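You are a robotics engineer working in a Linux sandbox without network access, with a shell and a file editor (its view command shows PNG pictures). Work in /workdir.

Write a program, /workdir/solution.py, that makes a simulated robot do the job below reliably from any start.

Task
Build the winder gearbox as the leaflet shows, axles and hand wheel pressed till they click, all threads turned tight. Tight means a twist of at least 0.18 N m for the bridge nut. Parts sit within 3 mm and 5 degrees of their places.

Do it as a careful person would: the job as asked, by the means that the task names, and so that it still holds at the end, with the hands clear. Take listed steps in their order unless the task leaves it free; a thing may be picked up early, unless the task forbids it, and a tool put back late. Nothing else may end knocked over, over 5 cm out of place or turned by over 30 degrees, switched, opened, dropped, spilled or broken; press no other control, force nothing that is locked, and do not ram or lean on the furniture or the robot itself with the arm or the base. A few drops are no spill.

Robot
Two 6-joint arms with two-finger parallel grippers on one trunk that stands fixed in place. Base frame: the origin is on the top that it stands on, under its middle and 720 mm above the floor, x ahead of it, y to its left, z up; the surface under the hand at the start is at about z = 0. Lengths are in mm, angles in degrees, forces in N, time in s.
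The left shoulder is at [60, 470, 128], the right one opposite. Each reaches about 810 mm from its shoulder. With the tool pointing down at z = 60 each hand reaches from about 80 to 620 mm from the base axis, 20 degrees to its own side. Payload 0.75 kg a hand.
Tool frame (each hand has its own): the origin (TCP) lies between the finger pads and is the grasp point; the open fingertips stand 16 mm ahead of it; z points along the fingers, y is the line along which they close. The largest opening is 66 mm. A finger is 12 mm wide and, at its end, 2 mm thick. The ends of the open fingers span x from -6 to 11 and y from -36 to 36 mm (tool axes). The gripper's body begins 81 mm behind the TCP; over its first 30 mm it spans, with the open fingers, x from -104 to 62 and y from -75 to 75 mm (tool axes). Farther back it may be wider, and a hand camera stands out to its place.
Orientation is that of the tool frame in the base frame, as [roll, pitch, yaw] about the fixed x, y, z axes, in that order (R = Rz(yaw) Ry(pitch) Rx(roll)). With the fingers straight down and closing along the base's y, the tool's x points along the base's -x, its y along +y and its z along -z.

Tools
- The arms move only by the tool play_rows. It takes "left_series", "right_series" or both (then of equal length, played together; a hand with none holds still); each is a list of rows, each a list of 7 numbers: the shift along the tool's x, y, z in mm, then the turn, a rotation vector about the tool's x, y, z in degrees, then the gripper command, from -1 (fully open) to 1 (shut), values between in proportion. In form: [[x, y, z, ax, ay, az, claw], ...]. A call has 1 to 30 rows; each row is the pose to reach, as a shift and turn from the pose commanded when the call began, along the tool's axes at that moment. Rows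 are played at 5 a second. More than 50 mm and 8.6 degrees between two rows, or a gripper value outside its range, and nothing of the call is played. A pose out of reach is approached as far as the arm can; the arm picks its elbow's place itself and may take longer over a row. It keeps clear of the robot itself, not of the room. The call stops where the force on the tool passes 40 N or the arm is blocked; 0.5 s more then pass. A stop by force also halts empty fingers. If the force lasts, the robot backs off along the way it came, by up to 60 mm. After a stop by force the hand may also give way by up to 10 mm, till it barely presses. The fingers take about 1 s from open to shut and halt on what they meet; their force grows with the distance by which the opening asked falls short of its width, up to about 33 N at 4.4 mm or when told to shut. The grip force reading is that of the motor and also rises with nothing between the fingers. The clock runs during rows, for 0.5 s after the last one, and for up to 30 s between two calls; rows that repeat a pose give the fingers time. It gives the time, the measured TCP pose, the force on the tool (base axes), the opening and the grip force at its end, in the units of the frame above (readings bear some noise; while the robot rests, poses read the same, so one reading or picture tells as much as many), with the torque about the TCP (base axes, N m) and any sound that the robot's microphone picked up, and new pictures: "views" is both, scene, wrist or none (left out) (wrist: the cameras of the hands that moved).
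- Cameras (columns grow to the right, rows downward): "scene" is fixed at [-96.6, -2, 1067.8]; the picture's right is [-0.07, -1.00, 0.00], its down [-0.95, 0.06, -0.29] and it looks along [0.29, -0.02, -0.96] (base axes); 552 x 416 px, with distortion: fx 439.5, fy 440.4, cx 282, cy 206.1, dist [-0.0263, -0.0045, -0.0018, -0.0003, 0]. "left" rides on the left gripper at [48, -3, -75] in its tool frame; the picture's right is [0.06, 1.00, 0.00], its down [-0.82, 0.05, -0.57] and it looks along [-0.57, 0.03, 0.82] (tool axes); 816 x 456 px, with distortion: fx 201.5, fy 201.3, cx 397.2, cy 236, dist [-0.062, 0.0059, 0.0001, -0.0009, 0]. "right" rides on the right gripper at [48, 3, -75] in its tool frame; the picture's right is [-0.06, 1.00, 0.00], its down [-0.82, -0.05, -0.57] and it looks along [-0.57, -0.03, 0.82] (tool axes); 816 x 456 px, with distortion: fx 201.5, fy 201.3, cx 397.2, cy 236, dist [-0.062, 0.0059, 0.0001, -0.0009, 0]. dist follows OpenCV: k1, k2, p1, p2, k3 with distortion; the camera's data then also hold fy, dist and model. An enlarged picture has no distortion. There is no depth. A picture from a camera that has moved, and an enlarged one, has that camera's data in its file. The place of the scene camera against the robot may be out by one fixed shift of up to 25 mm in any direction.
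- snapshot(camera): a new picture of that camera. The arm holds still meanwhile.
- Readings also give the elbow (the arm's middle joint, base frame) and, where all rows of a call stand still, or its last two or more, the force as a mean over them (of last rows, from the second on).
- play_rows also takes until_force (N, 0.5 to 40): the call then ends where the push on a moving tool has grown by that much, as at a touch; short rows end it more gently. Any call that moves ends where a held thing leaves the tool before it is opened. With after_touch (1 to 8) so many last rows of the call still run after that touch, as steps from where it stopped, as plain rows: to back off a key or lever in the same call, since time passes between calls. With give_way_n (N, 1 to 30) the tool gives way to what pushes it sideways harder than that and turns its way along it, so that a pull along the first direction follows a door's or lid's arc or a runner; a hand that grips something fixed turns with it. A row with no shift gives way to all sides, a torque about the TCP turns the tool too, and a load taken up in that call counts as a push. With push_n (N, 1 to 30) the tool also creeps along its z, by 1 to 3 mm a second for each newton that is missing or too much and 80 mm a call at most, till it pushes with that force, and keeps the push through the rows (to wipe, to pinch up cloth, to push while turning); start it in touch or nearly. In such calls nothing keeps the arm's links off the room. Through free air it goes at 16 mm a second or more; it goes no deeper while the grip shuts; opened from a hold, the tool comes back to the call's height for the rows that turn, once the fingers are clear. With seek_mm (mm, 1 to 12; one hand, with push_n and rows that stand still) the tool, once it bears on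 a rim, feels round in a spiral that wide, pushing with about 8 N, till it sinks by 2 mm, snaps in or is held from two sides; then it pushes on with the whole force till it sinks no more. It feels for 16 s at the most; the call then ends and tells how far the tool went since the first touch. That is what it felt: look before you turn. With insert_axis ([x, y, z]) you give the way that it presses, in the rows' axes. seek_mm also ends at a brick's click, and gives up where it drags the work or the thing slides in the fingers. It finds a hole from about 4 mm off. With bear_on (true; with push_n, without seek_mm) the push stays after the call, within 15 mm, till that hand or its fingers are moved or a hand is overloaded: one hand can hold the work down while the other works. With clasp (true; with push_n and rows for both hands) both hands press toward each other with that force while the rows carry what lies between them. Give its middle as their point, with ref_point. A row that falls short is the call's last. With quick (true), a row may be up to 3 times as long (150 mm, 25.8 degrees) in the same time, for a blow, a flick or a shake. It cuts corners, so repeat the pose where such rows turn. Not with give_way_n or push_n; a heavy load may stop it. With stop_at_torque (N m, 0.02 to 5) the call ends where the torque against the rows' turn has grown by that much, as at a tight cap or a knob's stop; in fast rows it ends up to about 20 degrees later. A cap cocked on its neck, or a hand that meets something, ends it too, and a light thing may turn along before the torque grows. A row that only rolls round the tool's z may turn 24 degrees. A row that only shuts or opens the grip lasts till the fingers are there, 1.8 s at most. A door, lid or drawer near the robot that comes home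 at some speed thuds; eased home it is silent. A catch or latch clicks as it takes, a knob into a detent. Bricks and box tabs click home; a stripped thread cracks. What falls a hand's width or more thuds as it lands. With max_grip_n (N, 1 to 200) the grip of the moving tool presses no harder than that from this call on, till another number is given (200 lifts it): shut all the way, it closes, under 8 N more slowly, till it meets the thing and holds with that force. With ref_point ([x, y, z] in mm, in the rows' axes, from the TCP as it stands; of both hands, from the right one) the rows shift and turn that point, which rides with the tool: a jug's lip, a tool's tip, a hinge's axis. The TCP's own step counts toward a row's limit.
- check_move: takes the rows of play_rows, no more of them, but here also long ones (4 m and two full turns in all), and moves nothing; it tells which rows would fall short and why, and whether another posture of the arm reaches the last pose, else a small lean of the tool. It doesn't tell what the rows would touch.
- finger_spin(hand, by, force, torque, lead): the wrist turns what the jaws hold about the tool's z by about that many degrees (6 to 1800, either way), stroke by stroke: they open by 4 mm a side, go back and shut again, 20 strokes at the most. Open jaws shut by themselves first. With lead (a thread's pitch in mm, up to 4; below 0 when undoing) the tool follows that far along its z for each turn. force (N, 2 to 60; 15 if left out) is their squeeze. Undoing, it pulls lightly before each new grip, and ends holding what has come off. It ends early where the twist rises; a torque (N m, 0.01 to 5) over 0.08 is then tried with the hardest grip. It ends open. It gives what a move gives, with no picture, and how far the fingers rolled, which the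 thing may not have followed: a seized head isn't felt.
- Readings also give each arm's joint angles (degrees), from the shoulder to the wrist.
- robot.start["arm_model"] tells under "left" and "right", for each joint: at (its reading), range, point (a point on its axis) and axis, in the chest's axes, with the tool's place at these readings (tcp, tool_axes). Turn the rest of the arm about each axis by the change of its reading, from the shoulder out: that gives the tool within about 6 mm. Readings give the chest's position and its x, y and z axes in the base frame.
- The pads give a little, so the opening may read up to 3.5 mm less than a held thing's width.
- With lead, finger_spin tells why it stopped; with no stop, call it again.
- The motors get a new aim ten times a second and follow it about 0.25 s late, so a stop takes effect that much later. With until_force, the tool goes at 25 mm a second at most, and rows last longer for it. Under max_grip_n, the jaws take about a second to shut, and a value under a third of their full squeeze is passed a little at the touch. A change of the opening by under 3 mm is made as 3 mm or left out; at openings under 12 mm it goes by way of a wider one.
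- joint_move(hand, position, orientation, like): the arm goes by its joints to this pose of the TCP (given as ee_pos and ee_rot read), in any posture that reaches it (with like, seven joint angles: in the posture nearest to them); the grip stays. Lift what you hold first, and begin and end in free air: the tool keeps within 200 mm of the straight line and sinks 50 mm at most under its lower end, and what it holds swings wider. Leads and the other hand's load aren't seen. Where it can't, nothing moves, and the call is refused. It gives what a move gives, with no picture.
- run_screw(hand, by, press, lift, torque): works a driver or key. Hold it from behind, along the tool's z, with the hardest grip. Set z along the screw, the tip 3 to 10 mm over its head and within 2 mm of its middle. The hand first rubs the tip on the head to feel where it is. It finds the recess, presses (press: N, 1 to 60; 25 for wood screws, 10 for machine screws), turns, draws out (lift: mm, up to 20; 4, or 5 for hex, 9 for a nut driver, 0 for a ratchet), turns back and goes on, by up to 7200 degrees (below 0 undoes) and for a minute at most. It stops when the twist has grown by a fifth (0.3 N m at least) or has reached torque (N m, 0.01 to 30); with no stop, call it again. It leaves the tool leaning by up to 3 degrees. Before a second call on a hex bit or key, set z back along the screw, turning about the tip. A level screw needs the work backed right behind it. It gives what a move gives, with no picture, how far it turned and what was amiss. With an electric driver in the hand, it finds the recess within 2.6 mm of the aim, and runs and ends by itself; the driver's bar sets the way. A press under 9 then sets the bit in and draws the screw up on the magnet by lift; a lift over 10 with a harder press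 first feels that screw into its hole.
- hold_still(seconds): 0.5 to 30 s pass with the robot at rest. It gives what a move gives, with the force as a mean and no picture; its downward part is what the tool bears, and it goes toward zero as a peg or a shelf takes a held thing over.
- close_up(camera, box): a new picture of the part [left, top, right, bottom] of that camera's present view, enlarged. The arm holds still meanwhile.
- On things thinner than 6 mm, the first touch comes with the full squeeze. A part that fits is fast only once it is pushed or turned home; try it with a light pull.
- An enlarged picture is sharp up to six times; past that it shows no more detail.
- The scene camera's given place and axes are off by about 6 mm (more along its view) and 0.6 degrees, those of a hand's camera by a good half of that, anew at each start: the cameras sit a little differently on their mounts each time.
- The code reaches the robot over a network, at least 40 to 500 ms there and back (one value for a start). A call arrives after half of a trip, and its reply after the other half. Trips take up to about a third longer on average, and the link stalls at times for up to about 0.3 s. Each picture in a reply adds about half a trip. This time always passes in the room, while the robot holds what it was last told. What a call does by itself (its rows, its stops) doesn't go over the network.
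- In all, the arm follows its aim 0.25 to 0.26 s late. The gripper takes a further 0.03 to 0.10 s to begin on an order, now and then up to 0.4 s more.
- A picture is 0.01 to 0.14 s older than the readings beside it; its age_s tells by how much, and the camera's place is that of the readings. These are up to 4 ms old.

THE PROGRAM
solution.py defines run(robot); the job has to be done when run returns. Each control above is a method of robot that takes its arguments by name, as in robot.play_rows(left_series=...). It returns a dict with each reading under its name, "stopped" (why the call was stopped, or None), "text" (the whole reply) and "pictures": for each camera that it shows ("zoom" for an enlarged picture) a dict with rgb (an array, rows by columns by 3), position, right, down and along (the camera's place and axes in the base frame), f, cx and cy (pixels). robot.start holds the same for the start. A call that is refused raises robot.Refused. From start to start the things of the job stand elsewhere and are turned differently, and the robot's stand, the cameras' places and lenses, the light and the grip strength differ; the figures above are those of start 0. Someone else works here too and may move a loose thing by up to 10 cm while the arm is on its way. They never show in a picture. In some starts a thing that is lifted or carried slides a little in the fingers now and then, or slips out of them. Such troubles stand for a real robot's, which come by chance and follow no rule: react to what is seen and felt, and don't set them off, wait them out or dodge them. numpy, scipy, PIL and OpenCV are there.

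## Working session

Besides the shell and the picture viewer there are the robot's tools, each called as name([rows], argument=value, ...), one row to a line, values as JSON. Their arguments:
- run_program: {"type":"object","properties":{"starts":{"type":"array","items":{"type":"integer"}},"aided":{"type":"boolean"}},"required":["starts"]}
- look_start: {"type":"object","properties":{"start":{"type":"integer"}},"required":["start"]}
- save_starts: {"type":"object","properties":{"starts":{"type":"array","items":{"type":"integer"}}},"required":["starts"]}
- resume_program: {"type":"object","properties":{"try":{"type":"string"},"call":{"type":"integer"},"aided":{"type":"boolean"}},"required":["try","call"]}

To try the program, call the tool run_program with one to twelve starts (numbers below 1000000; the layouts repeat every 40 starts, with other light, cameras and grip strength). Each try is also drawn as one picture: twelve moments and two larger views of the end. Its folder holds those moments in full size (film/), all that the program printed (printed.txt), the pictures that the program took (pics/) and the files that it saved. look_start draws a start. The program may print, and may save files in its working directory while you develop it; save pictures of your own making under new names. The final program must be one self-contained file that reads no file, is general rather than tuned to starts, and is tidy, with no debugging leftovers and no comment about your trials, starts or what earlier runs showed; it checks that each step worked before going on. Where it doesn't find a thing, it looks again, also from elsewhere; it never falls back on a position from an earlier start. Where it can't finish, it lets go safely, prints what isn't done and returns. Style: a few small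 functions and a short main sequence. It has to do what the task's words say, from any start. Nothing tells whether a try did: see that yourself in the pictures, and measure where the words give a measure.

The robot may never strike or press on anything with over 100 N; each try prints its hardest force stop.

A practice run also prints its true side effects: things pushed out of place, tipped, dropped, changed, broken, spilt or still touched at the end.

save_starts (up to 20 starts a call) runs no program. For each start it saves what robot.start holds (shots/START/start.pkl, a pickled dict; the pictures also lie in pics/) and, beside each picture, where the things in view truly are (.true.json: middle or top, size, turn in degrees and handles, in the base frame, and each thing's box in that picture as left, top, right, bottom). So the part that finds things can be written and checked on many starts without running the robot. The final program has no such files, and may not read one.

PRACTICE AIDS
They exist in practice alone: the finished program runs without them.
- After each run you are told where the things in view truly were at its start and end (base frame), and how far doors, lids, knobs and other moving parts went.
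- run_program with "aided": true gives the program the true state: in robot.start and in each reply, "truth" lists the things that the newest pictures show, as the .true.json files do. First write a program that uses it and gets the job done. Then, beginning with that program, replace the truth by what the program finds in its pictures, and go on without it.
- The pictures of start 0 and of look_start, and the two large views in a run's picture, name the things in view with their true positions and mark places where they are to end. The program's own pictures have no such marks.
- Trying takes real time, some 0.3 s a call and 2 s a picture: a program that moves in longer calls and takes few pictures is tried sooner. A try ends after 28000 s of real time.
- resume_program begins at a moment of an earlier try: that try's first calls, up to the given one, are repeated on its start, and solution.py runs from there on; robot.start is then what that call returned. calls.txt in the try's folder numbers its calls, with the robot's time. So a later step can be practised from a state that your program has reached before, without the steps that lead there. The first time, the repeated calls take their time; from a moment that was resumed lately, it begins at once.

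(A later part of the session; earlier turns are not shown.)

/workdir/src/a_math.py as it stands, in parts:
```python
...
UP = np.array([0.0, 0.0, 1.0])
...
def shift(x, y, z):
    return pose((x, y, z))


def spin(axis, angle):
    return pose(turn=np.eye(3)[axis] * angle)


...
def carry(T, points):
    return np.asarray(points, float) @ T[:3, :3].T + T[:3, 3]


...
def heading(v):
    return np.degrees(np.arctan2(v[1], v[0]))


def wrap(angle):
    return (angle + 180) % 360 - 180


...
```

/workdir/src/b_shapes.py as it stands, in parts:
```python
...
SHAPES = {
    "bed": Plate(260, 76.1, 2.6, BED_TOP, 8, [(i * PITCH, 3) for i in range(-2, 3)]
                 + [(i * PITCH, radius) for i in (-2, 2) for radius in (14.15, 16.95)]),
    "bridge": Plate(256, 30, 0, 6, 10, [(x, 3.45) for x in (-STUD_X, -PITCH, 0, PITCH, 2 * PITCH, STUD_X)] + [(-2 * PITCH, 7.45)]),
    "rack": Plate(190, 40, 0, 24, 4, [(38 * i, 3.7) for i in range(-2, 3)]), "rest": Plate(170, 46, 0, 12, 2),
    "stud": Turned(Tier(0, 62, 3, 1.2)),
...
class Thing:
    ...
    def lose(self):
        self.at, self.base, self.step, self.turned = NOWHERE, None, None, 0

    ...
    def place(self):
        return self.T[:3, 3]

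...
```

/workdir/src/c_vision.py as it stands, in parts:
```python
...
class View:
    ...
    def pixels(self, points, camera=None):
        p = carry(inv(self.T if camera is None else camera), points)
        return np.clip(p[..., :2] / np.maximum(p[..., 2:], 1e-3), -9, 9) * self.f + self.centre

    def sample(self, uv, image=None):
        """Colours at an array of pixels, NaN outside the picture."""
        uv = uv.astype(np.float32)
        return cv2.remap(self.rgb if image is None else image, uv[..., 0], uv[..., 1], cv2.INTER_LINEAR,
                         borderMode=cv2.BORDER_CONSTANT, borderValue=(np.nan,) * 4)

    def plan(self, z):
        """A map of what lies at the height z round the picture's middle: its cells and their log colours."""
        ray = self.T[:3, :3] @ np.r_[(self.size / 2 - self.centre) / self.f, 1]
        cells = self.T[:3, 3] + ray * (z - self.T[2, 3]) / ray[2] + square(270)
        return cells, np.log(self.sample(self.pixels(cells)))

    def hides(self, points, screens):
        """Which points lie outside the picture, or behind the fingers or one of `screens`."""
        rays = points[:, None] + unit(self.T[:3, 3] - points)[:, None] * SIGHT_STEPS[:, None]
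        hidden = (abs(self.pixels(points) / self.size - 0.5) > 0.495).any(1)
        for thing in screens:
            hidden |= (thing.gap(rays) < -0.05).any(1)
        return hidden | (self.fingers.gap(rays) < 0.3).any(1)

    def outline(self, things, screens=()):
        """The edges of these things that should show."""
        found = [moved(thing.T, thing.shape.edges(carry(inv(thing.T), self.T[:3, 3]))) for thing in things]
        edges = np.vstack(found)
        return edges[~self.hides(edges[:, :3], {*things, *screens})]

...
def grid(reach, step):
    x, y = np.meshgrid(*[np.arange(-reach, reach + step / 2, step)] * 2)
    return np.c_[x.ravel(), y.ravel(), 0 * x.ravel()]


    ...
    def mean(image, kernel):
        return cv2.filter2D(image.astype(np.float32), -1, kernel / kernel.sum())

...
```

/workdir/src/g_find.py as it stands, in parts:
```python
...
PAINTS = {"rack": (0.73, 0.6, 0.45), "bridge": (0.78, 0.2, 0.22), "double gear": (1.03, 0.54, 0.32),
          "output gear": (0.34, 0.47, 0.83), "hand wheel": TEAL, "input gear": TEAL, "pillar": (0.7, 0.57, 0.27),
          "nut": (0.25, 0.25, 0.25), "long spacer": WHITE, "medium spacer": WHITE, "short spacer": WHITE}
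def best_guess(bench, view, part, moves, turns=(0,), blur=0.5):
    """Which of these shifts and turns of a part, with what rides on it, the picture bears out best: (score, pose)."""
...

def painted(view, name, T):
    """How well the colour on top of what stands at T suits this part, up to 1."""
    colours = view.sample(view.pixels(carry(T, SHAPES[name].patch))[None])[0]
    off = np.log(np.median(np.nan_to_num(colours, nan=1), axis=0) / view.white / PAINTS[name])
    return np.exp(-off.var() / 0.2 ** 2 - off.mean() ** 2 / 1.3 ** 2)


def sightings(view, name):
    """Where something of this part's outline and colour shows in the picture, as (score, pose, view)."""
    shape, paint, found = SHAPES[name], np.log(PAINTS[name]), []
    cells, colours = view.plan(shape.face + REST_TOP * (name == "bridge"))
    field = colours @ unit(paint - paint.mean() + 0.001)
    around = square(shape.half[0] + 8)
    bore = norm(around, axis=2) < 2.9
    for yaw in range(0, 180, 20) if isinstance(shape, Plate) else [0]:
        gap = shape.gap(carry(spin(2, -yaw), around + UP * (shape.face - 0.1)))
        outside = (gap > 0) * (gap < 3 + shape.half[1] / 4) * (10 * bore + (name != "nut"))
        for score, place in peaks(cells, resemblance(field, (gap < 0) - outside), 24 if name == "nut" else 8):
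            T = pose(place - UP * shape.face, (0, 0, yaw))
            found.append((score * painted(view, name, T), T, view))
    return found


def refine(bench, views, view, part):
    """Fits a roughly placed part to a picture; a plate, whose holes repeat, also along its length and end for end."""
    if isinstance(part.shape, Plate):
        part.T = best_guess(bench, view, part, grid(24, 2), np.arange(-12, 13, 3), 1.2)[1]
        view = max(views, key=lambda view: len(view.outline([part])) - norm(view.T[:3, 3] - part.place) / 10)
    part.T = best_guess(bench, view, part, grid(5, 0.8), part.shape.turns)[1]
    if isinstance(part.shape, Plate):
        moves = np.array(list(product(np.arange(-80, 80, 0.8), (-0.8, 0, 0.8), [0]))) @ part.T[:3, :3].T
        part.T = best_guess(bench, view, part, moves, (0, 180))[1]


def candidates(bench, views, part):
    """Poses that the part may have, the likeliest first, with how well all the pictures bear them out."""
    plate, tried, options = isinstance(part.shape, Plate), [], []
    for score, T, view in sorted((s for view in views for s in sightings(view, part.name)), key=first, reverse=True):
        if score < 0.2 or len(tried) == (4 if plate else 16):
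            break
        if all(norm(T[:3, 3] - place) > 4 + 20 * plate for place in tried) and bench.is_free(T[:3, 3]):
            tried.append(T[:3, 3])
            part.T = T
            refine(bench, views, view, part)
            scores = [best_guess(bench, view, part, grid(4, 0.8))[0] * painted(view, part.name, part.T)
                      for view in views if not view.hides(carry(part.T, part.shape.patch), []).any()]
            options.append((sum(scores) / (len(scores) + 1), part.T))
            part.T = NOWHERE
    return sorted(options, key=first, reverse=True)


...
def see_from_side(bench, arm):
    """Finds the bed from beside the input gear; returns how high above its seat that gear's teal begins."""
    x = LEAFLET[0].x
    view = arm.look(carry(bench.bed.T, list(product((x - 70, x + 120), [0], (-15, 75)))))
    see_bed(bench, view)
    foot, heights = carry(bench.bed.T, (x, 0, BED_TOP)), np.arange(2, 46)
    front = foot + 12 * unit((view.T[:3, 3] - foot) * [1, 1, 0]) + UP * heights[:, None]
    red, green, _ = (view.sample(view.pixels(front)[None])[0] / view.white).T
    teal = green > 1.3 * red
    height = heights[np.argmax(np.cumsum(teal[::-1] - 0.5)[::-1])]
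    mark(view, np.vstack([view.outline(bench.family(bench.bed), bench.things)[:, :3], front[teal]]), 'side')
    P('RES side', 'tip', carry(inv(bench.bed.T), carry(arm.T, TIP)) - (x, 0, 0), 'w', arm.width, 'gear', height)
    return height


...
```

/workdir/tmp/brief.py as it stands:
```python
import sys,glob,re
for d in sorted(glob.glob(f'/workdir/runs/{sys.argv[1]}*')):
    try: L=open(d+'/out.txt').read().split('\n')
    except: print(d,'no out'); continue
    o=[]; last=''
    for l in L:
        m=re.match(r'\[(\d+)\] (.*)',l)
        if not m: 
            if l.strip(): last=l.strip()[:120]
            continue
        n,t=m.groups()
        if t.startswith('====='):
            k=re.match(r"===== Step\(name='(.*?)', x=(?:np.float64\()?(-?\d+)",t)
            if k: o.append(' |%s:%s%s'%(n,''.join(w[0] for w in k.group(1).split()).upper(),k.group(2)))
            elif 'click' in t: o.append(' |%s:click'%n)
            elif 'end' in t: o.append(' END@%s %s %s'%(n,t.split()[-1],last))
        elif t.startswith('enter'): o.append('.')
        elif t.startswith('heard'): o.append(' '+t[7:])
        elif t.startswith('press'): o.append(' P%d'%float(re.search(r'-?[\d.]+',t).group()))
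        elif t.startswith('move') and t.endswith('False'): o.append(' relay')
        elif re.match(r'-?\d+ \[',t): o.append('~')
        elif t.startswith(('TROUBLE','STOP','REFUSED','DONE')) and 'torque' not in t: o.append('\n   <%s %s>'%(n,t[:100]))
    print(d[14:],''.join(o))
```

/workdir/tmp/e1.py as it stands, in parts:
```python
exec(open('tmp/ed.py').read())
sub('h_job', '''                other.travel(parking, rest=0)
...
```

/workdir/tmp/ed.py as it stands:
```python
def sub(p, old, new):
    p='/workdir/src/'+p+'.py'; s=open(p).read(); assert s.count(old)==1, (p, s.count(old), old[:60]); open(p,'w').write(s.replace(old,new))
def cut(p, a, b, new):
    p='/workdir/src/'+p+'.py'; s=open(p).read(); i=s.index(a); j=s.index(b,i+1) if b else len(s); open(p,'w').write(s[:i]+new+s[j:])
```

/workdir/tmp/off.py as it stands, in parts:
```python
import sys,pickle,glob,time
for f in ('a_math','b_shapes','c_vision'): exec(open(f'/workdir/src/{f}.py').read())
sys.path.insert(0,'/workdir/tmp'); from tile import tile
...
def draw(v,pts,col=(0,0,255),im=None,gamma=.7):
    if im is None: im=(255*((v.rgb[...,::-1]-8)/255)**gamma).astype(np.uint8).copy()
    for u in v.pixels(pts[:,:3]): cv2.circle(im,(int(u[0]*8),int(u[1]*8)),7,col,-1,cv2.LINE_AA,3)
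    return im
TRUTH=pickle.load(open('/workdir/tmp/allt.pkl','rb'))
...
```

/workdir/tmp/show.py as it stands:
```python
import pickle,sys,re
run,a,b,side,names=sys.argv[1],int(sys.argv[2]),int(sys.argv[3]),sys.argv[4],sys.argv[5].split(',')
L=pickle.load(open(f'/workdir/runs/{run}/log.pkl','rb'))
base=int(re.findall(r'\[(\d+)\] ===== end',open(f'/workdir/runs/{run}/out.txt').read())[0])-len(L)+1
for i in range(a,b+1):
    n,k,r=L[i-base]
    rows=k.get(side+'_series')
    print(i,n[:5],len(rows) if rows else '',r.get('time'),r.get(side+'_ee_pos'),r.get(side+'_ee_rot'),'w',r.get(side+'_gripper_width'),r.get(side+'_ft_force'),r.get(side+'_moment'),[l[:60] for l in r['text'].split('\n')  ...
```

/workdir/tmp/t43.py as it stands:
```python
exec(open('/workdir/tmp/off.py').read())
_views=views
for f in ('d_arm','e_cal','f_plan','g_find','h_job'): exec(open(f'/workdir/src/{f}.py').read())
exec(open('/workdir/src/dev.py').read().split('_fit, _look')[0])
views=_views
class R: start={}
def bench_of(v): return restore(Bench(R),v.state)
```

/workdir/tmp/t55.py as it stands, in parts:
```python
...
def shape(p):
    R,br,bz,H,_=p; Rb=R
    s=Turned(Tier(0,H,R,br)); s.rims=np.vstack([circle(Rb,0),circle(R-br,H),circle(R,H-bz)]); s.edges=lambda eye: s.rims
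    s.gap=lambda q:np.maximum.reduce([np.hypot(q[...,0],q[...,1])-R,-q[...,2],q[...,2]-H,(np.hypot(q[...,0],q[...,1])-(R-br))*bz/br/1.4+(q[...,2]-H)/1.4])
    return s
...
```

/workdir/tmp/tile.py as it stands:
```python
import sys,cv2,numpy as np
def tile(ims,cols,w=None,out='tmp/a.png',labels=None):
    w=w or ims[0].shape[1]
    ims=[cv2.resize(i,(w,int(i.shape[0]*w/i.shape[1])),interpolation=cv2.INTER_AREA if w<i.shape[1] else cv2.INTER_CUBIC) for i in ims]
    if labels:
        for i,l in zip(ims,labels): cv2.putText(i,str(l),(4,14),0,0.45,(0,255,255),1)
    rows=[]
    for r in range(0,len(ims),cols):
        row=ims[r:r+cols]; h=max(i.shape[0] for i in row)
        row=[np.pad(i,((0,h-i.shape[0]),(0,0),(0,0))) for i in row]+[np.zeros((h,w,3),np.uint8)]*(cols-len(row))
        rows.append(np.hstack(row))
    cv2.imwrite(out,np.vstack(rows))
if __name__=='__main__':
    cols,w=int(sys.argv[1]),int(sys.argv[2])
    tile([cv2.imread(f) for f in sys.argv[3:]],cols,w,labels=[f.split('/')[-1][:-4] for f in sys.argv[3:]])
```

```bash
cd /workdir; ls runs | grep 086; python3 tmp/brief.py 086 | cut -c1-900
```

```text
086_start12
086_start16
086_start18
086_start21
086_start22
086_start23
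086_start24
086_start25
086_start26
086_start27
086_start28
086_start29
086_start12  |73:A72. snap |102:A36. snap |129:A0. snap |160:A-36
/workdir/runs/086_start16 no out
086_start18  |76:A72. snap |105:A36. snap |130:A0. snap |155:A-36.... snap |215:A-72.. snap |252:SS0 pop. |272:click P0 snap |285:MS36 pop. |308:click P36 snap |318:LS72 pop. |340:click P72 snap |352:IG-72 relay. |391:DG-36. |412:DG0 pop. |435:click P0 snap |448:DG36 pop. |469:click P36 snap |480:OG72 pop. |499:click P72 snap |514:P-115. |540:P115 relay. |578:B0.. |618:N-115
   <625 TROUBLE the nut is not where it was> |650:N-115.
   <727 STOP stopped in row 1 (left hand): the held thing left the tool; the commanded pose is now the measu>
   <731 TROUBLE stopped in row 1 (left hand): the held thing left the tool; the commanded pose is now the me> |776:N115 relay. |868:HW-72 relay |915:click P-72 snap
   <930 DONE> END@930 2448.40 
086_start21  |140:A72 relay.... snap |211:A36 relay.. snap |264:A0 relay.. snap |317:A-36. snap |344:A-72. snap |365:SS0
   <365 TROUBLE the short spacer is not to be seen> |408:SS0 relay. |448:MS36
   <453 TROUBLE the medium spacer is not where it was> |496:MS36 pop. |523:click P36 snap |536:LS72 relay pop. |577:click P72 snap |593:IG-72. |616:DG-36 pop. |635:click P-36 snap |654:DG0. |678:DG36 pop. |702:click P36 snap |713:OG72 pop. |732:click P72 snap |741:P-115. |768:P115 relay. |810:B0. |830:N-115 relay. |924:N115 relay. |1022:HW-72 |1055:click P-72 snap
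   <1073 DONE> END@1073 3082.00 
086_start22  |76:A72. snap |106:A36. snap |129:A0.... snap |200:A-36. snap |225:A-72. snap |256:SS0. |275:MS36 pop. |296:click P36 snap |312:LS72 pop. |331:click P72 snap |347:IG-72 relay. |388:DG-36
   <395 TROUBLE the double gear is not where it was> |422:DG-36 relay pop. |461:click P-36 snap |476:DG0. |504:DG36. pop snap pop |534:click P36 snap |546:OG72. pop. |582:click P72 snap |593:P-115. |620:P115. |647:B0 pop..........
   <753 TROUBLE the bridge does not go on> |767:click..........
   <850 TROUBLE the bridge does not go on> |864:click..........
   <948 TROUBLE the bridge does not go on> |962:click..........
   <1057 TROUBLE the bridge does not go on> |1071:click..........
   <1155 TROUBLE the bridge does not go on> |1169:click..........
   <1261 TROUBLE the bridge does not go on>
   <1274 TROUBLE undone ['fitting the bridge', 'fitting the nut']> END@1274 2921.30 
086_start23  |87:A72. snap |112:A36. snap |140:A0. snap |172:A-36.... snap |230:A-72. snap |256:SS0.. |292:MS36 relay pop. |330:click P36 snap |346:LS72 relay pop. |388:click P72 snap |397:IG-72. |420:DG-36 pop. |447:click P-36 snap |458:DG0. |477:DG36. pop |497:click P36 snap |508:OG72 pop. |531:click P72 snap |544:P-115. |565:P115 relay. |603:B0. |627:N-115. |699:N115 relay. |799:HW-72 |821:click P-72 snap
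   <841 DONE> END@841 2242.80 
086_start24  |90:A72. snap |119:A36 relay... snap |184:A0 relay... snap |246:A-36. snap |280:A-72. snap |310:SS0 relay pop. |351:click P0 snap |364:MS36 pop. |383:click P36 snap |396:LS72 relay pop. |437:click P72 snap |452:IG-72. |472:DG-36. pop |493:click P-36 P0 pop P0 snap P36 P72 pop P72 snap
   <586 TROUBLE loose> |586:DG0 pop. |613:click P0 snap |627:DG36
   <633 TROUBLE the right arm does not reach> |661:DG36 pop. |685:click P36 snap |694:OG72 pop. |719:click P72 snap |730:P-115. |759:P115 relay.. |811:B0. |834:N-115. |906:N115 relay. |996:HW-72 |1017:click P-72 snap snap pop
   <1077 STOP stopped in row 4 (left hand): the held thing left the tool; the commanded pose is now the measu>
   <1081 TROUBLE stopped in row 4 (left hand): the held thing left the tool; the commanded pose is now the me> thud |1110:click P-71 P-36 P0 P36 P72
   <1332 TROUBLE loose>
   <1336 TROUBLE undone ['clicking every axle and the hand wheel home', 'meshing the input gear']> END@1336 3241.50 
086_start25  |71:A72. snap |98:A36. snap |121:A0. snap |144:A-36. snap |167:A-72. snap |197:SS0. |224:MS36. pop |244:click P36 snap |256:LS72. pop |277:click P72 snap |289:IG-72. |313:DG-36. pop |334:click P-36 snap |346:DG0. |368:DG36 pop. |395:click P36 snap |412:OG72 pop. |436:click P72 snap |449:P-115. |478:P115 relay. |516:B0. |537:N-115. |610:N115 relay. |703:HW-72 relay |767:click P-72 snap
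   <787 DONE> END@787 2166.40 
086_start26  |72:A-72. snap |97:A-36. snap |119:A0.... snap |176:A36.. snap |209:A72. snap |239:SS0 pop. |259:click P0 snap |272:MS36 pop. |294:click P36 snap |305:LS72. |330:IG-72. |352:DG-36 pop. |379:click P-36 snap |391:DG0 pop. |414:click P0 snap |422:DG36
   <428 TROUBLE the double gear is not where it was> |455:DG36 pop. |478:click P36 snap |490:OG72. |513:P-115 relay
   <542 STOP stopped in row 3 (right hand): the held thing left the tool; the commanded pose is now the meas>
   <542 TROUBLE stopped in row 3 (right hand): the held thing left the tool; the commanded pose is now the m> |570:P-115. |590:P115. |612:B0
   <622 STOP stopped in row 3 (left hand): the held thing left the tool; the commanded pose is now the measu>
   <622 TROUBLE stopped in row 3 (left hand): the held thing left the tool; the commanded pose is now the me> |648:B0. |674:N-115 relay. |763:N115 relay. |856:HW-72 |889:click P-72 snap
   <914 DONE> END@914 2429.60 
086_start27  |72:A72. snap |100:A36. snap |126:A0
/workdir/runs/086_start28 no out
086_start29  |100:A72. snap |128:A36. snap |152:A0. snap |179:A-36. snap |202:A-72. snap |227:SS0
   <227 TROUBLE the short spacer is not to be seen> |266:SS0 pop. |286:click P0 snap |300:MS36 pop. |321:click P36 snap |334:LS72 relay pop. |375:click P72 snap |390:IG-72. |410:DG-36. pop |430:click P-36 snap |448:DG0 pop. snap |469:DG36
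   <474 TROUBLE the double gear is not where it was> |501:DG36 pop. |520:click P36 snap |531:OG72 pop. |551:click P72 snap |563:P-115. |586:P115. |611:B0. |632:N-115. |705:N115 relay. |798:HW-72 relay |854:click P-72 snap
   <876 DONE> END@876 2338.50 
```

```bash
cd /workdir && grep -v "  fit\|centre" runs/086_start22/out.txt | sed -n '/^\[647\] =====/,/^\[753\]/p' | cut -c1-150 | head -60; python3 tmp/show.py 086_start22 655 672 left bridge,axle | cut -c1-330 | head -20
```

```text
[647] ===== Step(name='bridge', x=0, z=64, entry=78) t 1868.70
[647] move bridge [390.6   12.72  12.  ] 1.99 left (8, np.float64(88.29999999999998), np.float64(107.52408739118941)) True
[649] unhindered 6 0
[654] gripped 29.30 [-1.42 -0.15 -2.03]
[656] ===== held t 1883.40
[659] held 0.66 0.65 [-0.01  0.02 -0.06] [ 0.25 -0.02  0.03]
[659]   bed 0.98
[664] heard: pop
[664] enter [ 2.35  0.15 17.18 -0.33  0.24] F [-4.7, 7.9, 9.5] w 29.30
[664] gauge [ 2.35  0.15 17.18 -0.33  0.24] F [-4.7, 7.9, 9.5] w 29.30
[667] held 0.62 0.65 [-0.03  0.07 -0.22] [-0.45 -0.3  -0.01]
[667]   bed 0.96
[671] enter [ 1.39  0.87 14.06  0.15  0.23] F [-4.6, 8.0, 6.4] w 29.30
[672] coax [ 1.48  0.84 14.16  0.15  0.23] F [-1.0, 2.8, 8.2] w 29.30
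[673] coax [ 3.1   0.84 14.01  0.15 -0.17] F [-1.4, 2.8, 6.9] w 29.30
[675] held 0.62 0.62 [-0.    0.17 -0.06] [-0.78 -0.17  1.01]
[675]   bed 0.95
[679] enter [-0.25 -0.68 13.43 -0.85  0.71] F [-4.0, 9.0, 7.0] w 29.30
[680] coax [ 1.7  -0.37 13.65 -0.86  0.  ] F [0.6, 1.4, 8.1] w 29.30
[681] coax [ 3.53 -0.53 13.6  -0.85 -0.5 ] F [0.6, -2.8, 10.6] w 29.30
[683] held 0.60 0.60 [ 0.    0.08 -0.  ] [-0.48 -0.26  1.  ]
[683]   bed 0.97
[692] enter [ 1.48 -0.51 12.06 -0.43  1.09] F [-3.9, 8.3, 3.7] w 29.30
[693] coax [ 2.96 -0.29 12.33 -0.33  0.68] F [1.0, -1.6, 8.1] w 29.30
[694] coax [ 3.51 -0.16 12.31 -0.33  0.49] F [1.7, -2.2, 9.0] w 29.30
[696] held 0.57 0.55 [ 0.   -0.23 -0.01] [-0.67  0.13 -0.04]
[696]   bed 0.96
[704] enter [ 0.47  0.89 12.34  0.01  0.49] F [-5.2, 8.5, 6.4] w 29.30
[705] coax [ 2.17  0.77 12.3   0.01  0.09] F [0.8, -1.8, 9.1] w 29.30
[706] coax [ 2.3   0.72 12.3   0.01 -0.01] F [-0.8, 1.5, 7.5] w 29.30
[708] coax [ 2.64  0.7  12.11  0.2  -0.11] F [4.7, -5.7, 11.7] w 29.30
[709] coax [ 3.65  0.74 12.19  0.3  -0.52] F [-1.6, 0.3, 8.4] w 29.30
[711] held 0.60 0.59 [0.01 0.12 0.  ] [ 0.24 -0.02  0.01]
[711]   bed 0.98
[717] enter [ 0.23 -1.1  11.85  0.06  0.67] F [-4.2, 6.2, 4.2] w 29.30
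[718] coax [ 1.31 -1.17 12.03  0.16  0.26] F [-0.2, 0.0, 8.1] w 29.30
[719] coax [ 1.83 -1.13 12.01  0.16  0.06] F [2.0, -3.6, 9.3] w 29.30
[721] coax [ 1.81 -1.14 11.93  0.36  0.06] F [3.7, -6.1, 11.2] w 29.30
[722] coax [ 3.07 -1.12 12.19  0.36 -0.44] F [0.0, -0.2, 6.5] w 29.30
[724] held 0.59 0.60 [ 0.01  0.04 -0.  ] [ 0.03  0.   -0.01]
[724]   bed 0.96
[726] enter [-2.85  0.7  12.04 -0.08  0.93] F [-5.4, 8.0, 6.3] w 29.30
[727] coax [-1.47  0.57 12.1  -0.08  0.53] F [1.2, -2.3, 10.3] w 29.30
[728] coax [ 0.33  0.62 12.35 -0.08  0.03] F [-0.6, -0.1, 8.6] w 29.30
[730] coax [ 0.17  0.92 11.97  0.01  0.13] F [0.7, 0.3, 9.6] w 29.30
[731] coax [ 0.83  1.02 11.96  0.02  0.13] F [-4.2, 7.8, 7.1] w 29.30
[733] held 0.58 0.56 [0.02 0.02 0.09] [ 0.61  0.12 -1.01]
[733]   bed 0.98
[743] enter [ 1.48  0.32 12.67 -0.28  0.46] F [-4.2, 8.8, 7.0] w 29.30
[744] coax [ 3.12  0.47 13.02 -0.18 -0.15] F [2.2, -4.5, 11.1] w 29.30
[746] held 0.60 0.60 [0.   0.04 0.01] [ 0.15 -0.05 -0.01]
[746]   bed 0.98
[748] enter [-3.16  0.6  12.88 -0.08  0.89] F [-3.0, 6.4, 6.7] w 29.30
[750] held 0.60 0.58 [ 0.03 -0.16  0.15] [ 0.06  0.18 -1.04]
[750]   bed 0.97
[753] enter [ 5.09 -0.27 14.12 -0.06  0.42] F [-5.0, 8.8, 7.2] w 29.30
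655 play_ 3 1882.0 [394.3, 5.7, 46.0] [-179.1, 10.7, 89.9] w 29.3 [0.0, 0.5, -5.4] [-0.09, -0.03, -0.09]  [('bridge', [398.0, -27.0, 32.0], 0), ('r axle', [255.0, 124.0, 38.0], 0), ('r axle', [266.0, 89.0, 38.0], 0), ('r axle', [277.0, 54.0, 38.0], 0), ('r axle', [289.0, 20.0, 38.0], 0)]
656 play_ 3 1883.4 [393.8, 6.0, 111.0] [-178.9, 10.6, 89.8] w 29.3 [0.6, -1.5, -6.0] [-0.11, -0.01, -0.1]  [('bridge', [398.0, -27.0, 97.0], 0), ('r axle', [255.0, 124.0, 38.0], 0), ('r axle', [266.0, 89.0, 38.0], 0), ('r axle', [277.0, 54.0, 38.0], 0), ('r axle', [289.0, 20.0, 38.0], 0)]
657 play_ 8 1885.8 [273.9, 48.6, 125.5] [-177.8, 9.9, 108.9] w 29.3 [6.2, -10.5, 0.0] [0.1, 0.12, -0.13]  [('bridge', [292.0, 18.0, 111.0], 0), ('r axle', [255.0, 124.0, 38.0], 0), ('r axle', [266.0, 89.0, 38.0], 0), ('r axle', [277.0, 54.0, 38.0], 0), ('r axle', [289.0, 20.0, 38.0], 0)]
658 play_ 6 1887.8 [270.2, 49.5, 113.3] [-178.1, 10.4, 109.5] w 29.3 [6.9, -8.9, -0.2] [0.12, 0.11, -0.14]  [('bridge', [288.0, 19.0, 100.0], 0), ('r axle', [255.0, 124.0, 38.0], 0), ('r axle', [266.0, 89.0, 38.0], 0), ('r axle', [277.0, 54.0, 38.0], 0), ('r axle', [289.0, 20.0, 38.0], 0)]
659 close  None None None w None None None  [('bridge', [288.0, 19.0, 100.0], 0), ('r axle', [255.0, 124.0, 38.0], 0), ('r axle', [266.0, 89.0, 38.0], 0), ('r axle', [277.0, 54.0, 38.0], 0), ('r axle', [289.0, 20.0, 38.0], 0), ('r axle', [300.0, -15.0, 38.0], 0)]
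660 play_ 5 1890.7 [271.7, 50.0, 102.4] [-178.0, 10.3, 109.4] w 29.3 [0.1, -1.1, 3.0] [0.18, 0.06, 0.11]  [('bridge', [289.0, 20.0, 89.0], 0), ('r axle', [255.0, 124.0, 38.0], 0), ('r axle', [266.0, 89.0, 38.0], 0), ('r axle', [277.0, 54.0, 38.0], 0), ('r axle', [289.0, 20.0, 38.0], 0), ('r axle', [300.0, -15.0, 38.0], 0)]
661 play_ 2 1891.9 [270.9, 49.4, 101.6] [-177.7, 10.5, 109.4] w 29.3 [4.4, -8.2, 0.2] [0.14, 0.04, 0.06]  [('bridge', [288.0, 19.0, 88.0], 0), ('r axle', [255.0, 124.0, 38.0], 0), ('r axle', [266.0, 89.0, 38.0], 0), ('r axle', [277.0, 54.0, 38.0], 0), ('r axle', [289.0, 20.0, 38.0], 0), ('r axle', [300.0, -15.0, 38.0], 0)]
662 play_ 2 1893.1 [270.2, 52.1, 101.1] [-177.9, 9.7, 109.2] w 29.3 [-0.6, 2.1, -3.5] [-0.08, -0.08, -0.06]  [('bridge', [288.0, 22.0, 87.0], 1), ('r axle', [255.0, 124.0, 38.0], 0), ('r axle', [266.0, 89.0, 38.0], 0), ('r axle', [277.0, 54.0, 38.0], 0), ('r axle', [289.0, 20.0, 38.0], 0), ('r axle', [300.0, -15.0, 38.0], 0)]
663 play_ 2 1894.3 [270.7, 50.4, 101.5] [-177.8, 10.3, 109.3] w 29.3 [-0.2, 0.4, -1.5] [0.12, 0.14, -0.05]  [('bridge', [288.0, 20.0, 88.0], 0), ('r axle', [255.0, 124.0, 38.0], 0), ('r axle', [266.0, 89.0, 38.0], 0), ('r axle', [277.0, 54.0, 38.0], 0), ('r axle', [289.0, 20.0, 38.0], 0), ('r axle', [300.0, -15.0, 38.0], 0)]
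664 play_ 8 1896.8 [271.8, 48.1, 98.0] [-177.6, 10.1, 109.4] w 29.3 [-4.7, 7.9, 9.5] [-0.16, -0.05, -0.04] ['heard: pop'] [('bridge', [289.0, 18.0, 83.0], 2), ('r axle', [256.0, 123.0, 38.0], 1), ('r axle', [266.0, 89.0, 38.0], 0), ('r axle', [277.0, 54.0, 38.0], 0), ('r axle', [289.0, 20.0, 38.0], 0), ('r axle', [300.0, -15.0, 
665 play_ 2 1898.0 [269.7, 51.8, 112.8] [-177.9, 10.4, 109.2] w 29.3 [5.2, -7.4, -2.3] [-0.14, -0.01, -0.1]  [('bridge', [287.0, 21.0, 98.0], 1), ('r axle', [255.0, 124.0, 38.0], 0), ('r axle', [266.0, 89.0, 38.0], 0), ('r axle', [277.0, 54.0, 38.0], 0), ('r axle', [289.0, 20.0, 38.0], 0), ('r axle', [300.0, -15.0, 38.0], 0)]
666 play_ 5 1899.8 [270.4, 51.2, 117.5] [-178.0, 10.2, 109.4] w 29.3 [0.4, 0.3, -5.1] [-0.13, 0.0, -0.08]  [('bridge', [288.0, 21.0, 103.0], 1), ('r axle', [255.0, 124.0, 38.0], 0), ('r axle', [266.0, 89.0, 38.0], 0), ('r axle', [277.0, 54.0, 38.0], 0), ('r axle', [289.0, 20.0, 38.0], 0), ('r axle', [300.0, -15.0, 38.0], 0)]
667 close  None None None w None None None  [('bridge', [288.0, 21.0, 103.0], 1), ('r axle', [255.0, 124.0, 38.0], 0), ('r axle', [266.0, 89.0, 38.0], 0), ('r axle', [277.0, 54.0, 38.0], 0), ('r axle', [289.0, 20.0, 38.0], 0), ('r axle', [300.0, -15.0, 38.0], 0)]
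668 play_ 5 1902.7 [269.8, 53.6, 102.6] [-177.9, 10.5, 109.4] w 29.3 [-0.4, -1.8, 4.0] [0.17, 0.08, 0.08]  [('bridge', [287.0, 23.0, 88.0], 1), ('r axle', [255.0, 124.0, 38.0], 0), ('r axle', [266.0, 89.0, 38.0], 0), ('r axle', [277.0, 54.0, 38.0], 0), ('r axle', [289.0, 20.0, 38.0], 0), ('r axle', [300.0, -15.0, 38.0], 0)]
669 play_ 2 1903.9 [268.9, 53.2, 102.0] [-177.6, 10.5, 109.2] w 29.3 [-0.5, -0.7, -0.2] [0.19, 0.07, 0.09]  [('bridge', [286.0, 23.0, 88.0], 1), ('r axle', [255.0, 124.0, 38.0], 0), ('r axle', [266.0, 89.0, 38.0], 0), ('r axle', [277.0, 54.0, 38.0], 0), ('r axle', [289.0, 20.0, 38.0], 0), ('r axle', [300.0, -15.0, 38.0], 0)]
670 play_ 2 1905.2 [270.5, 53.4, 102.2] [-178.2, 10.6, 108.9] w 29.3 [-0.1, 0.1, -1.4] [0.08, 0.16, 0.1]  [('bridge', [288.0, 23.0, 88.0], 1), ('r axle', [255.0, 124.0, 38.0], 0), ('r axle', [266.0, 89.0, 38.0], 0), ('r axle', [277.0, 54.0, 38.0], 0), ('r axle', [289.0, 20.0, 38.0], 0), ('r axle', [300.0, -15.0, 38.0], 0)]
671 play_ 8 1907.6 [271.5, 51.9, 97.9] [-178.1, 10.2, 109.0] w 29.3 [-4.6, 8.0, 6.4] [-0.23, -0.11, -0.02]  [('bridge', [289.0, 21.0, 83.0], 1), ('r axle', [255.0, 123.0, 38.0], 0), ('r axle', [266.0, 89.0, 38.0], 0), ('r axle', [277.0, 54.0, 38.0], 0), ('r axle', [289.0, 20.0, 38.0], 0), ('r axle', [300.0, -15.0, 38.0], 0)]
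672 play_ 4 1909.2 [271.5, 51.8, 98.0] [-178.1, 10.2, 109.0] w 29.3 [-1.0, 2.8, 8.2] [0.42, 0.08, -0.02]  [('bridge', [289.0, 21.0, 83.0], 1), ('r axle', [255.0, 123.0, 38.0], 0), ('r axle', [266.0, 89.0, 38.0], 0), ('r axle', [277.0, 54.0, 38.0], 0), ('r axle', [289.0, 20.0, 38.0], 0), ('r axle', [300.0, -15.0, 38.0], 0)]
```

```bash
cd /workdir && grep "found bridge" runs/086_start22/out.txt runs/08[36]*/out.txt | sort -u | cut -c1-120; cat > tmp/t120.py <<'EOF'
exec(open('/workdir/tmp/t43.py').read())
def mark(*a,**k): pass
run,lo,hi=sys.argv[1],int(sys.argv[2]),int(sys.argv[3])
V=[v for v in views(run) if lo<=v.n<=hi and v.who=='tour']
b=bench_of(V[-1]); print([v.n for v in V])
part=[t for t in b.things if t.name=='bridge'][0]; part.lose()
for s,T in candidates(b,V,part): print(s,T[:3,3],heading(T[:3,0]))
part.T=candidates(b,V,part)[0][1]
files=[]
for v in V:
    e=v.outline([part])
    if len(e)>20:
        f=f'/tmp/b_{v.n}.png'; cv2.imwrite(f,draw(v,e)); files.append(f); print(v.n,len(e),norm(v.T[:3,3]-part.place))
os.system('python3 /workdir/tmp/tile.py 2 816 '+' '.join(files[:6]))
EOF
python3 tmp/t120.py 086_start22 396 422
```

```text
runs/083_start12/out.txt:[524] found bridge 0.54 [315.19  33.2   12.  ] -74.70
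runs/083_start12/out.txt:[557] found bridge 0.37 [315.29  33.94  12.  ] -74.70
runs/083_start12/out.txt:[590] found bridge 0.35 [315.43  33.41  12.  ] -74.70
runs/083_start12/out.txt:[59] found bridge 0.36 [315.58  33.57  12.  ] -74.70
runs/083_start12/out.txt:[621] found bridge 0.35 [315.63  33.7   12.  ] -74.70
runs/083_start12/out.txt:[652] found bridge 0.59 [315.89  33.97  12.  ] -74.70
runs/083_start12/out.txt:[683] found bridge 0.37 [315.79  33.38  12.  ] -74.70
runs/083_start13/out.txt:[61] found bridge 0.35 [284.21 105.59  12.  ] -93.40
runs/083_start14/out.txt:[57] found bridge 0.71 [386.5 -57.8  12. ] -91.70
runs/083_start16/out.txt:[497] found bridge 0.66 [406.22  -4.41  12.  ] -89.00
runs/083_start16/out.txt:[560] found bridge 0.67 [405.49  -4.34  12.  ] -89.40
runs/083_start16/out.txt:[57] found bridge 0.67 [405.98  -4.51  12.  ] -89.00
runs/083_start16/out.txt:[617] found bridge 0.52 [405.49  -3.82  12.  ] -89.40
runs/083_start16/out.txt:[674] found bridge 0.63 [405.68  -4.49  12.  ] -89.00
runs/083_start17/out.txt:[57] found bridge 0.71 [395.16   7.89  12.  ] -83.70
runs/083_start18/out.txt:[57] found bridge 0.69 [398.15 -13.94  12.  ] -87.40
runs/083_start19/out.txt:[58] found bridge 0.57 [357.67 -84.72  12.  ] -91.00
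runs/083_start20/out.txt:[71] found bridge 0.66 [382.3  -72.14  12.  ] -94.00
runs/086_start12/out.txt:[59] found bridge 0.35 [314.43  33.09  12.  ] -74.70
runs/086_start18/out.txt:[57] found bridge 0.69 [397.47 -13.95  12.  ] -87.40
runs/086_start21/out.txt:[390] found bridge 0.62 [ 404.11 -107.16   12.  ] -89.70
runs/086_start21/out.txt:[480] found bridge 0.60 [ 404.85 -108.07   12.  ] -89.00
runs/086_start21/out.txt:[74] found bridge 0.67 [ 404.27 -107.74   12.  ] -89.00
runs/086_start22/out.txt:[422] found bridge 0.42 [390.6   12.72  12.  ] -91.70
runs/086_start22/out.txt:[58] found bridge 0.69 [393.1  -21.14  12.  ] -91.70
runs/086_start23/out.txt:[61] found bridge 0.55 [389.28 -56.53  12.  ] -88.00
runs/086_start24/out.txt:[661] found bridge 0.58 [393.19 -94.96  12.  ] -86.00
runs/086_start24/out.txt:[72] found bridge 0.67 [392.9 -95.5  12. ] -86.00
runs/086_start25/out.txt:[57] found bridge 0.62 [350.89  39.69  12.  ] -89.70
runs/086_start26/out.txt:[455] found bridge 0.32 [356.36  20.32  12.  ] -83.00
runs/086_start26/out.txt:[570] found bridge 0.47 [355.86  19.71  12.  ] -83.00
runs/086_start26/out.txt:[57] found bridge 0.59 [356.24  19.78  12.  ] -83.00
runs/086_start26/out.txt:[648] found bridge 0.61 [358.84  18.08  12.  ] -91.70
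runs/086_start27/out.txt:[58] found bridge 0.61 [344.87   0.71  12.  ] -88.30
runs/086_start29/out.txt:[252] found bridge 0.55 [382.98 -41.23  12.  ] -92.60
runs/086_start29/out.txt:[501] found bridge 0.47 [383.17 -40.85  12.  ] -92.60
runs/086_start29/out.txt:[57] found bridge 0.70 [383.32 -39.76  12.  ] -92.60
[402, 404, 406, 408, 410, 414, 416, 418, 420, 422]
0.4176013146976132 [390.6   12.72  12.  ] -91.70000000000002
0.3799516115014589 [394.21 -21.63  12.  ] -91.70000000000002
0.379481127692325 [389.82 -23.29  12.  ] -91.70000000000002
0.3637745340160351 [394.63 -21.5   12.  ] -91.70000000000002
402 465 369.45139853835184
404 258 457.9626688462359
406 281 513.856612919313
408 203 458.1089678754157
414 339 408.07233362722616
420 27 516.6163708744864
```

View /workdir/tmp/a.png

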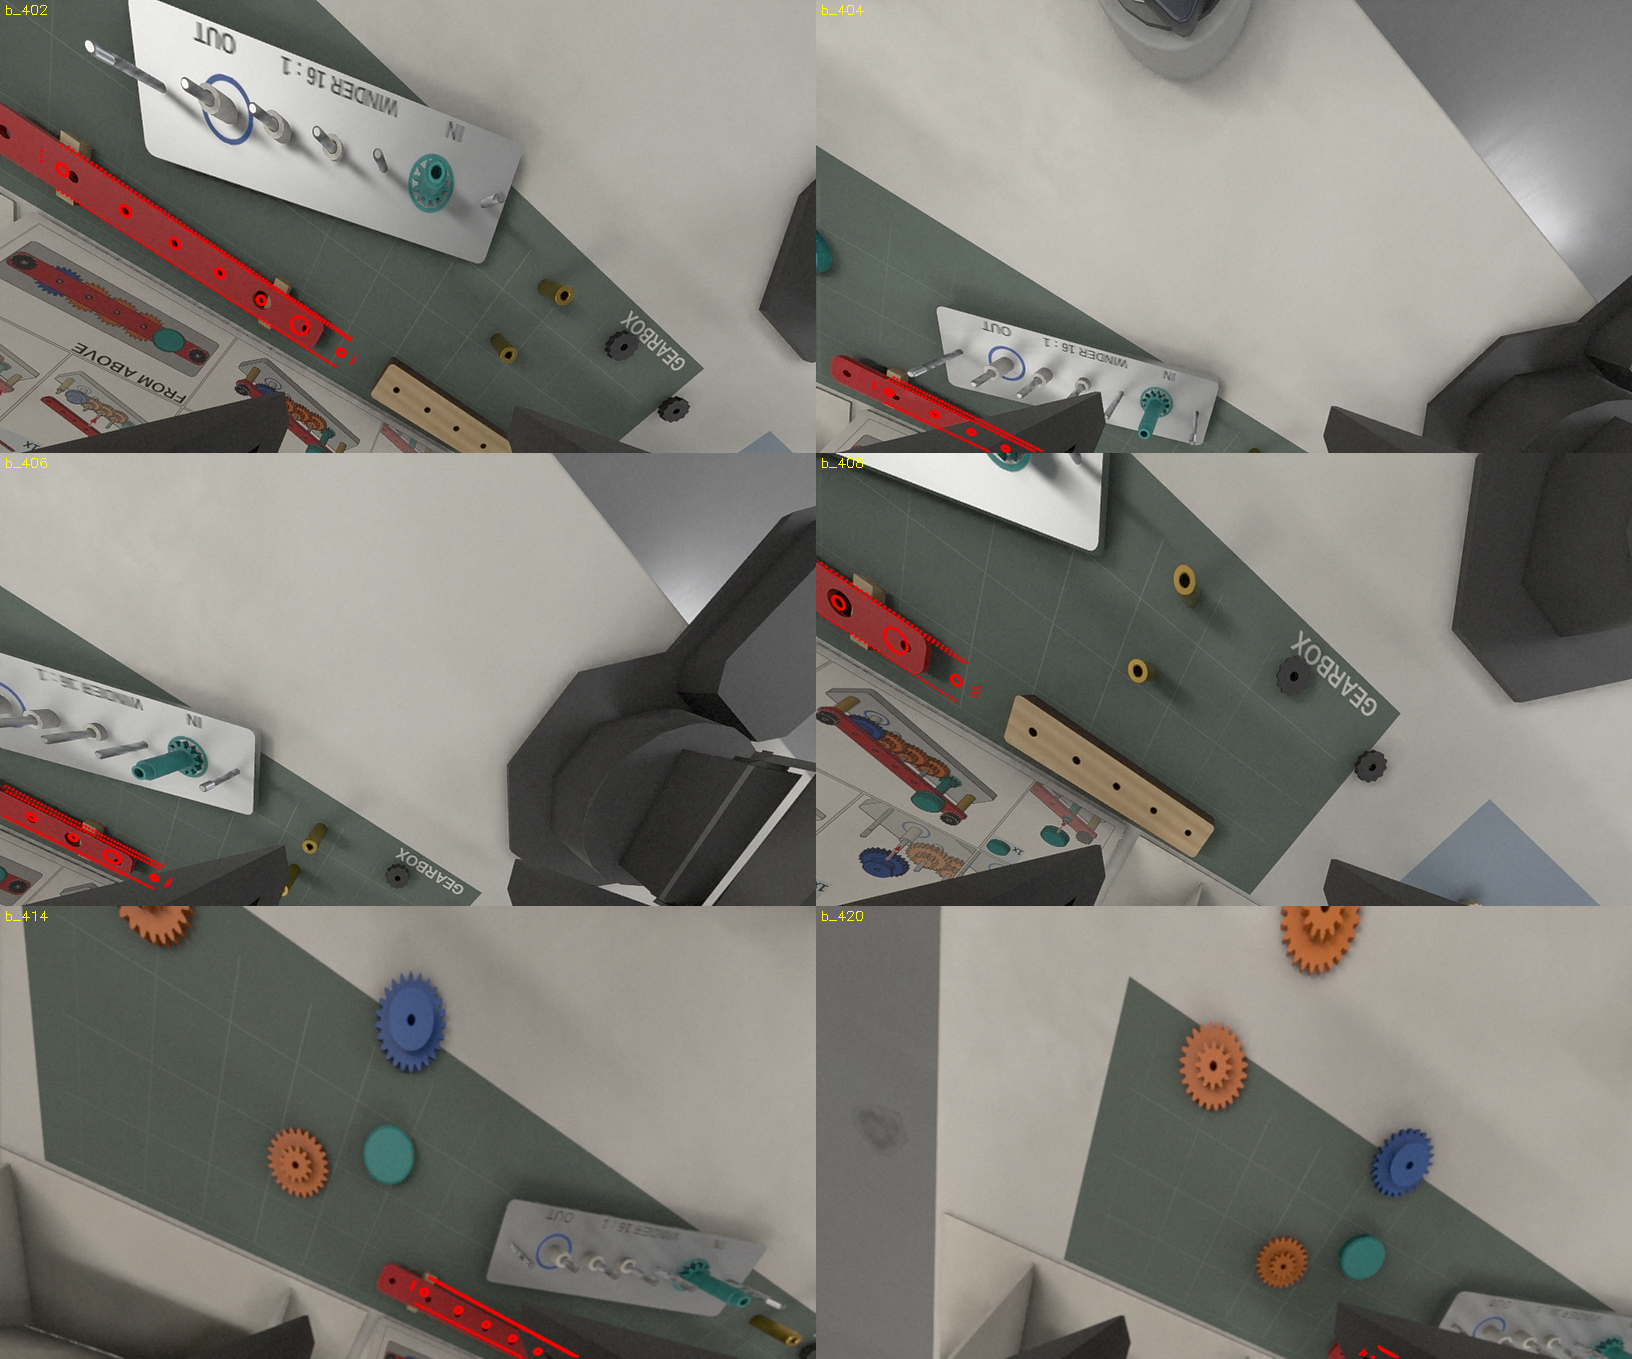

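```bash
cd /workdir && python3 - <<'EOF'
exec(open('tmp/ed.py').read())
cut('g_find','def painted(','def sightings(','''def suits(view, name, colours):
    """How well each of these colours suits this part, up to 1."""
    off = np.log(colours / view.white / PAINTS[name])
    return np.exp(-off.var(-1) / 0.2 ** 2 - off.mean(-1) ** 2 / 1.3 ** 2)


def painted(view, name, T):
    """How well the colour on top of what stands at T suits this part."""
    return suits(view, name, np.median(view.colours(carry(T, SHAPES[name].patch)), axis=0))


''')
sub('c_vision','''    def plan(self, z):''','''    def colours(self, points):
        return np.nan_to_num(self.sample(self.pixels(points)[None])[0], nan=1)

    def plan(self, z):''')
sub('g_find','''(view.sample(view.pixels(front)[None])[0] / view.white).T''','''(view.colours(front) / view.white).T''')
cut('g_find','def refine(','def candidates(','''def slide_along(views, part):
    """Moves a plate along its length, on which its holes repeat, to where the pictures show its colour."""
    x = np.arange(-260, 260)
    line = carry(part.T, np.outer(x, (1, 0, 0)) + UP * part.shape.height)
    votes = sum(~view.hides(line, []) * (suits(view, part.name, view.colours(line)) - 0.25) for view in views)
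    covered = np.convolve(np.sign(votes), np.ones(int(2 * part.shape.half[0])), "same")
    part.T = part.T @ shift(x[covered >= covered.max() - 1].mean(), 0, 0)


def refine(bench, views, view, part):
    """Fits a roughly placed part to a picture; a plate also to the others, and end for end."""
    plate = isinstance(part.shape, Plate)
    if plate:
        part.T = best_guess(bench, view, part, grid(24, 2), np.arange(-12, 13, 3), 1.2)[1]
        slide_along(views, part)
        view = max(views, key=lambda view: len(view.outline([part])) - norm(view.T[:3, 3] - part.place) / 10)
    part.T = best_guess(bench, view, part, grid(5 + 3 * plate, 0.8), part.shape.turns)[1]
    if plate:
        ways = [[best_guess(bench, view, part, grid(4, 0.8), [turn])[0] for view in views] for turn in (0, 180)]
        part.T = part.T @ spin(2, 180 * np.sum(ways, axis=1).argmax())


''')
EOF
cat > tmp/t121.py <<'EOF'
exec(open('/workdir/tmp/t43.py').read())
def mark(*a,**k): pass
for pat in sys.argv[1:]:
  for d in sorted(glob.glob(f'/workdir/runs/{pat}*')):
    run=d.split('/')[-1]; s=int(run.split('start')[1])%40
    try: A=[v for v in views(run) if v.who=='tour']
    except Exception as e: continue
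    groups=[]
    for v in A:
        if not v.state['other']['calibrated']: continue
        if not groups or v.state['other']['tours']!=groups[-1][-1].state['other']['tours']: groups.append([])
        groups[-1].append(v)
    for V in groups[:4]:
        if len(V)<10: continue
        b=bench_of(V[-1]); line=f'{run} {V[-1].n}'; t0=time.time()
        loose=[t for t in b.things if t.name in PAINTS and t.base is None]
        for t in loose: t.lose()
        for name in ('rack','bridge'):
            part=[t for t in loose if t.name==name]
            if not part: continue
            part=part[0]; C=candidates(b,V,part)
            if not C: line+=f' {name} NONE'; continue
            part.T=C[0][1]
            if name=='bridge':
                tr=[t for v in V for t in v.truth or TRUTH[s] if 'gearbox bridge' in t['name']]
                e=(part.place[:2]-tr[-1]['centre'][:2]) if tr else None
                line+=f' | bridge {C[0][0]:.2f} err {e} yaw {wrap(heading(part.T[:3,0])-tr[-1]["yaw"]) if tr else 0:.1f}'+(' <<<<' if tr and (norm(e)>13 or abs(wrap(heading(part.T[:3,0])-tr[-1]["yaw"]))>5) else '')
            else:
                ax=np.array([t['centre'][:2] for t in TRUTH[s] if 'axle' in t['name']])
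                mine=carry(part.T,[(38*i,0,0) for i in range(-2,3)])[:,:2]
                e=norm(ax[:,None]-mine,axis=2).min(1).max() if len(ax) else -1
                line+=f' | rack {C[0][0]:.2f} err {e:.0f} ({len(ax)})'+(' <<<<' if e>13 else '')
        print(line,'%.0fs'%(time.time()-t0),flush=True)
EOF
(python3 tmp/t121.py 086 > /tmp/o1 2>&1 &  python3 tmp/t121.py 083 052 > /tmp/o2 2>&1; wait); cat /tmp/o1 /tmp/o2
```

```text
Still running in the background as job /tmp/bash_jobs.1000/84a1d543e2fb (pid 15862).
```

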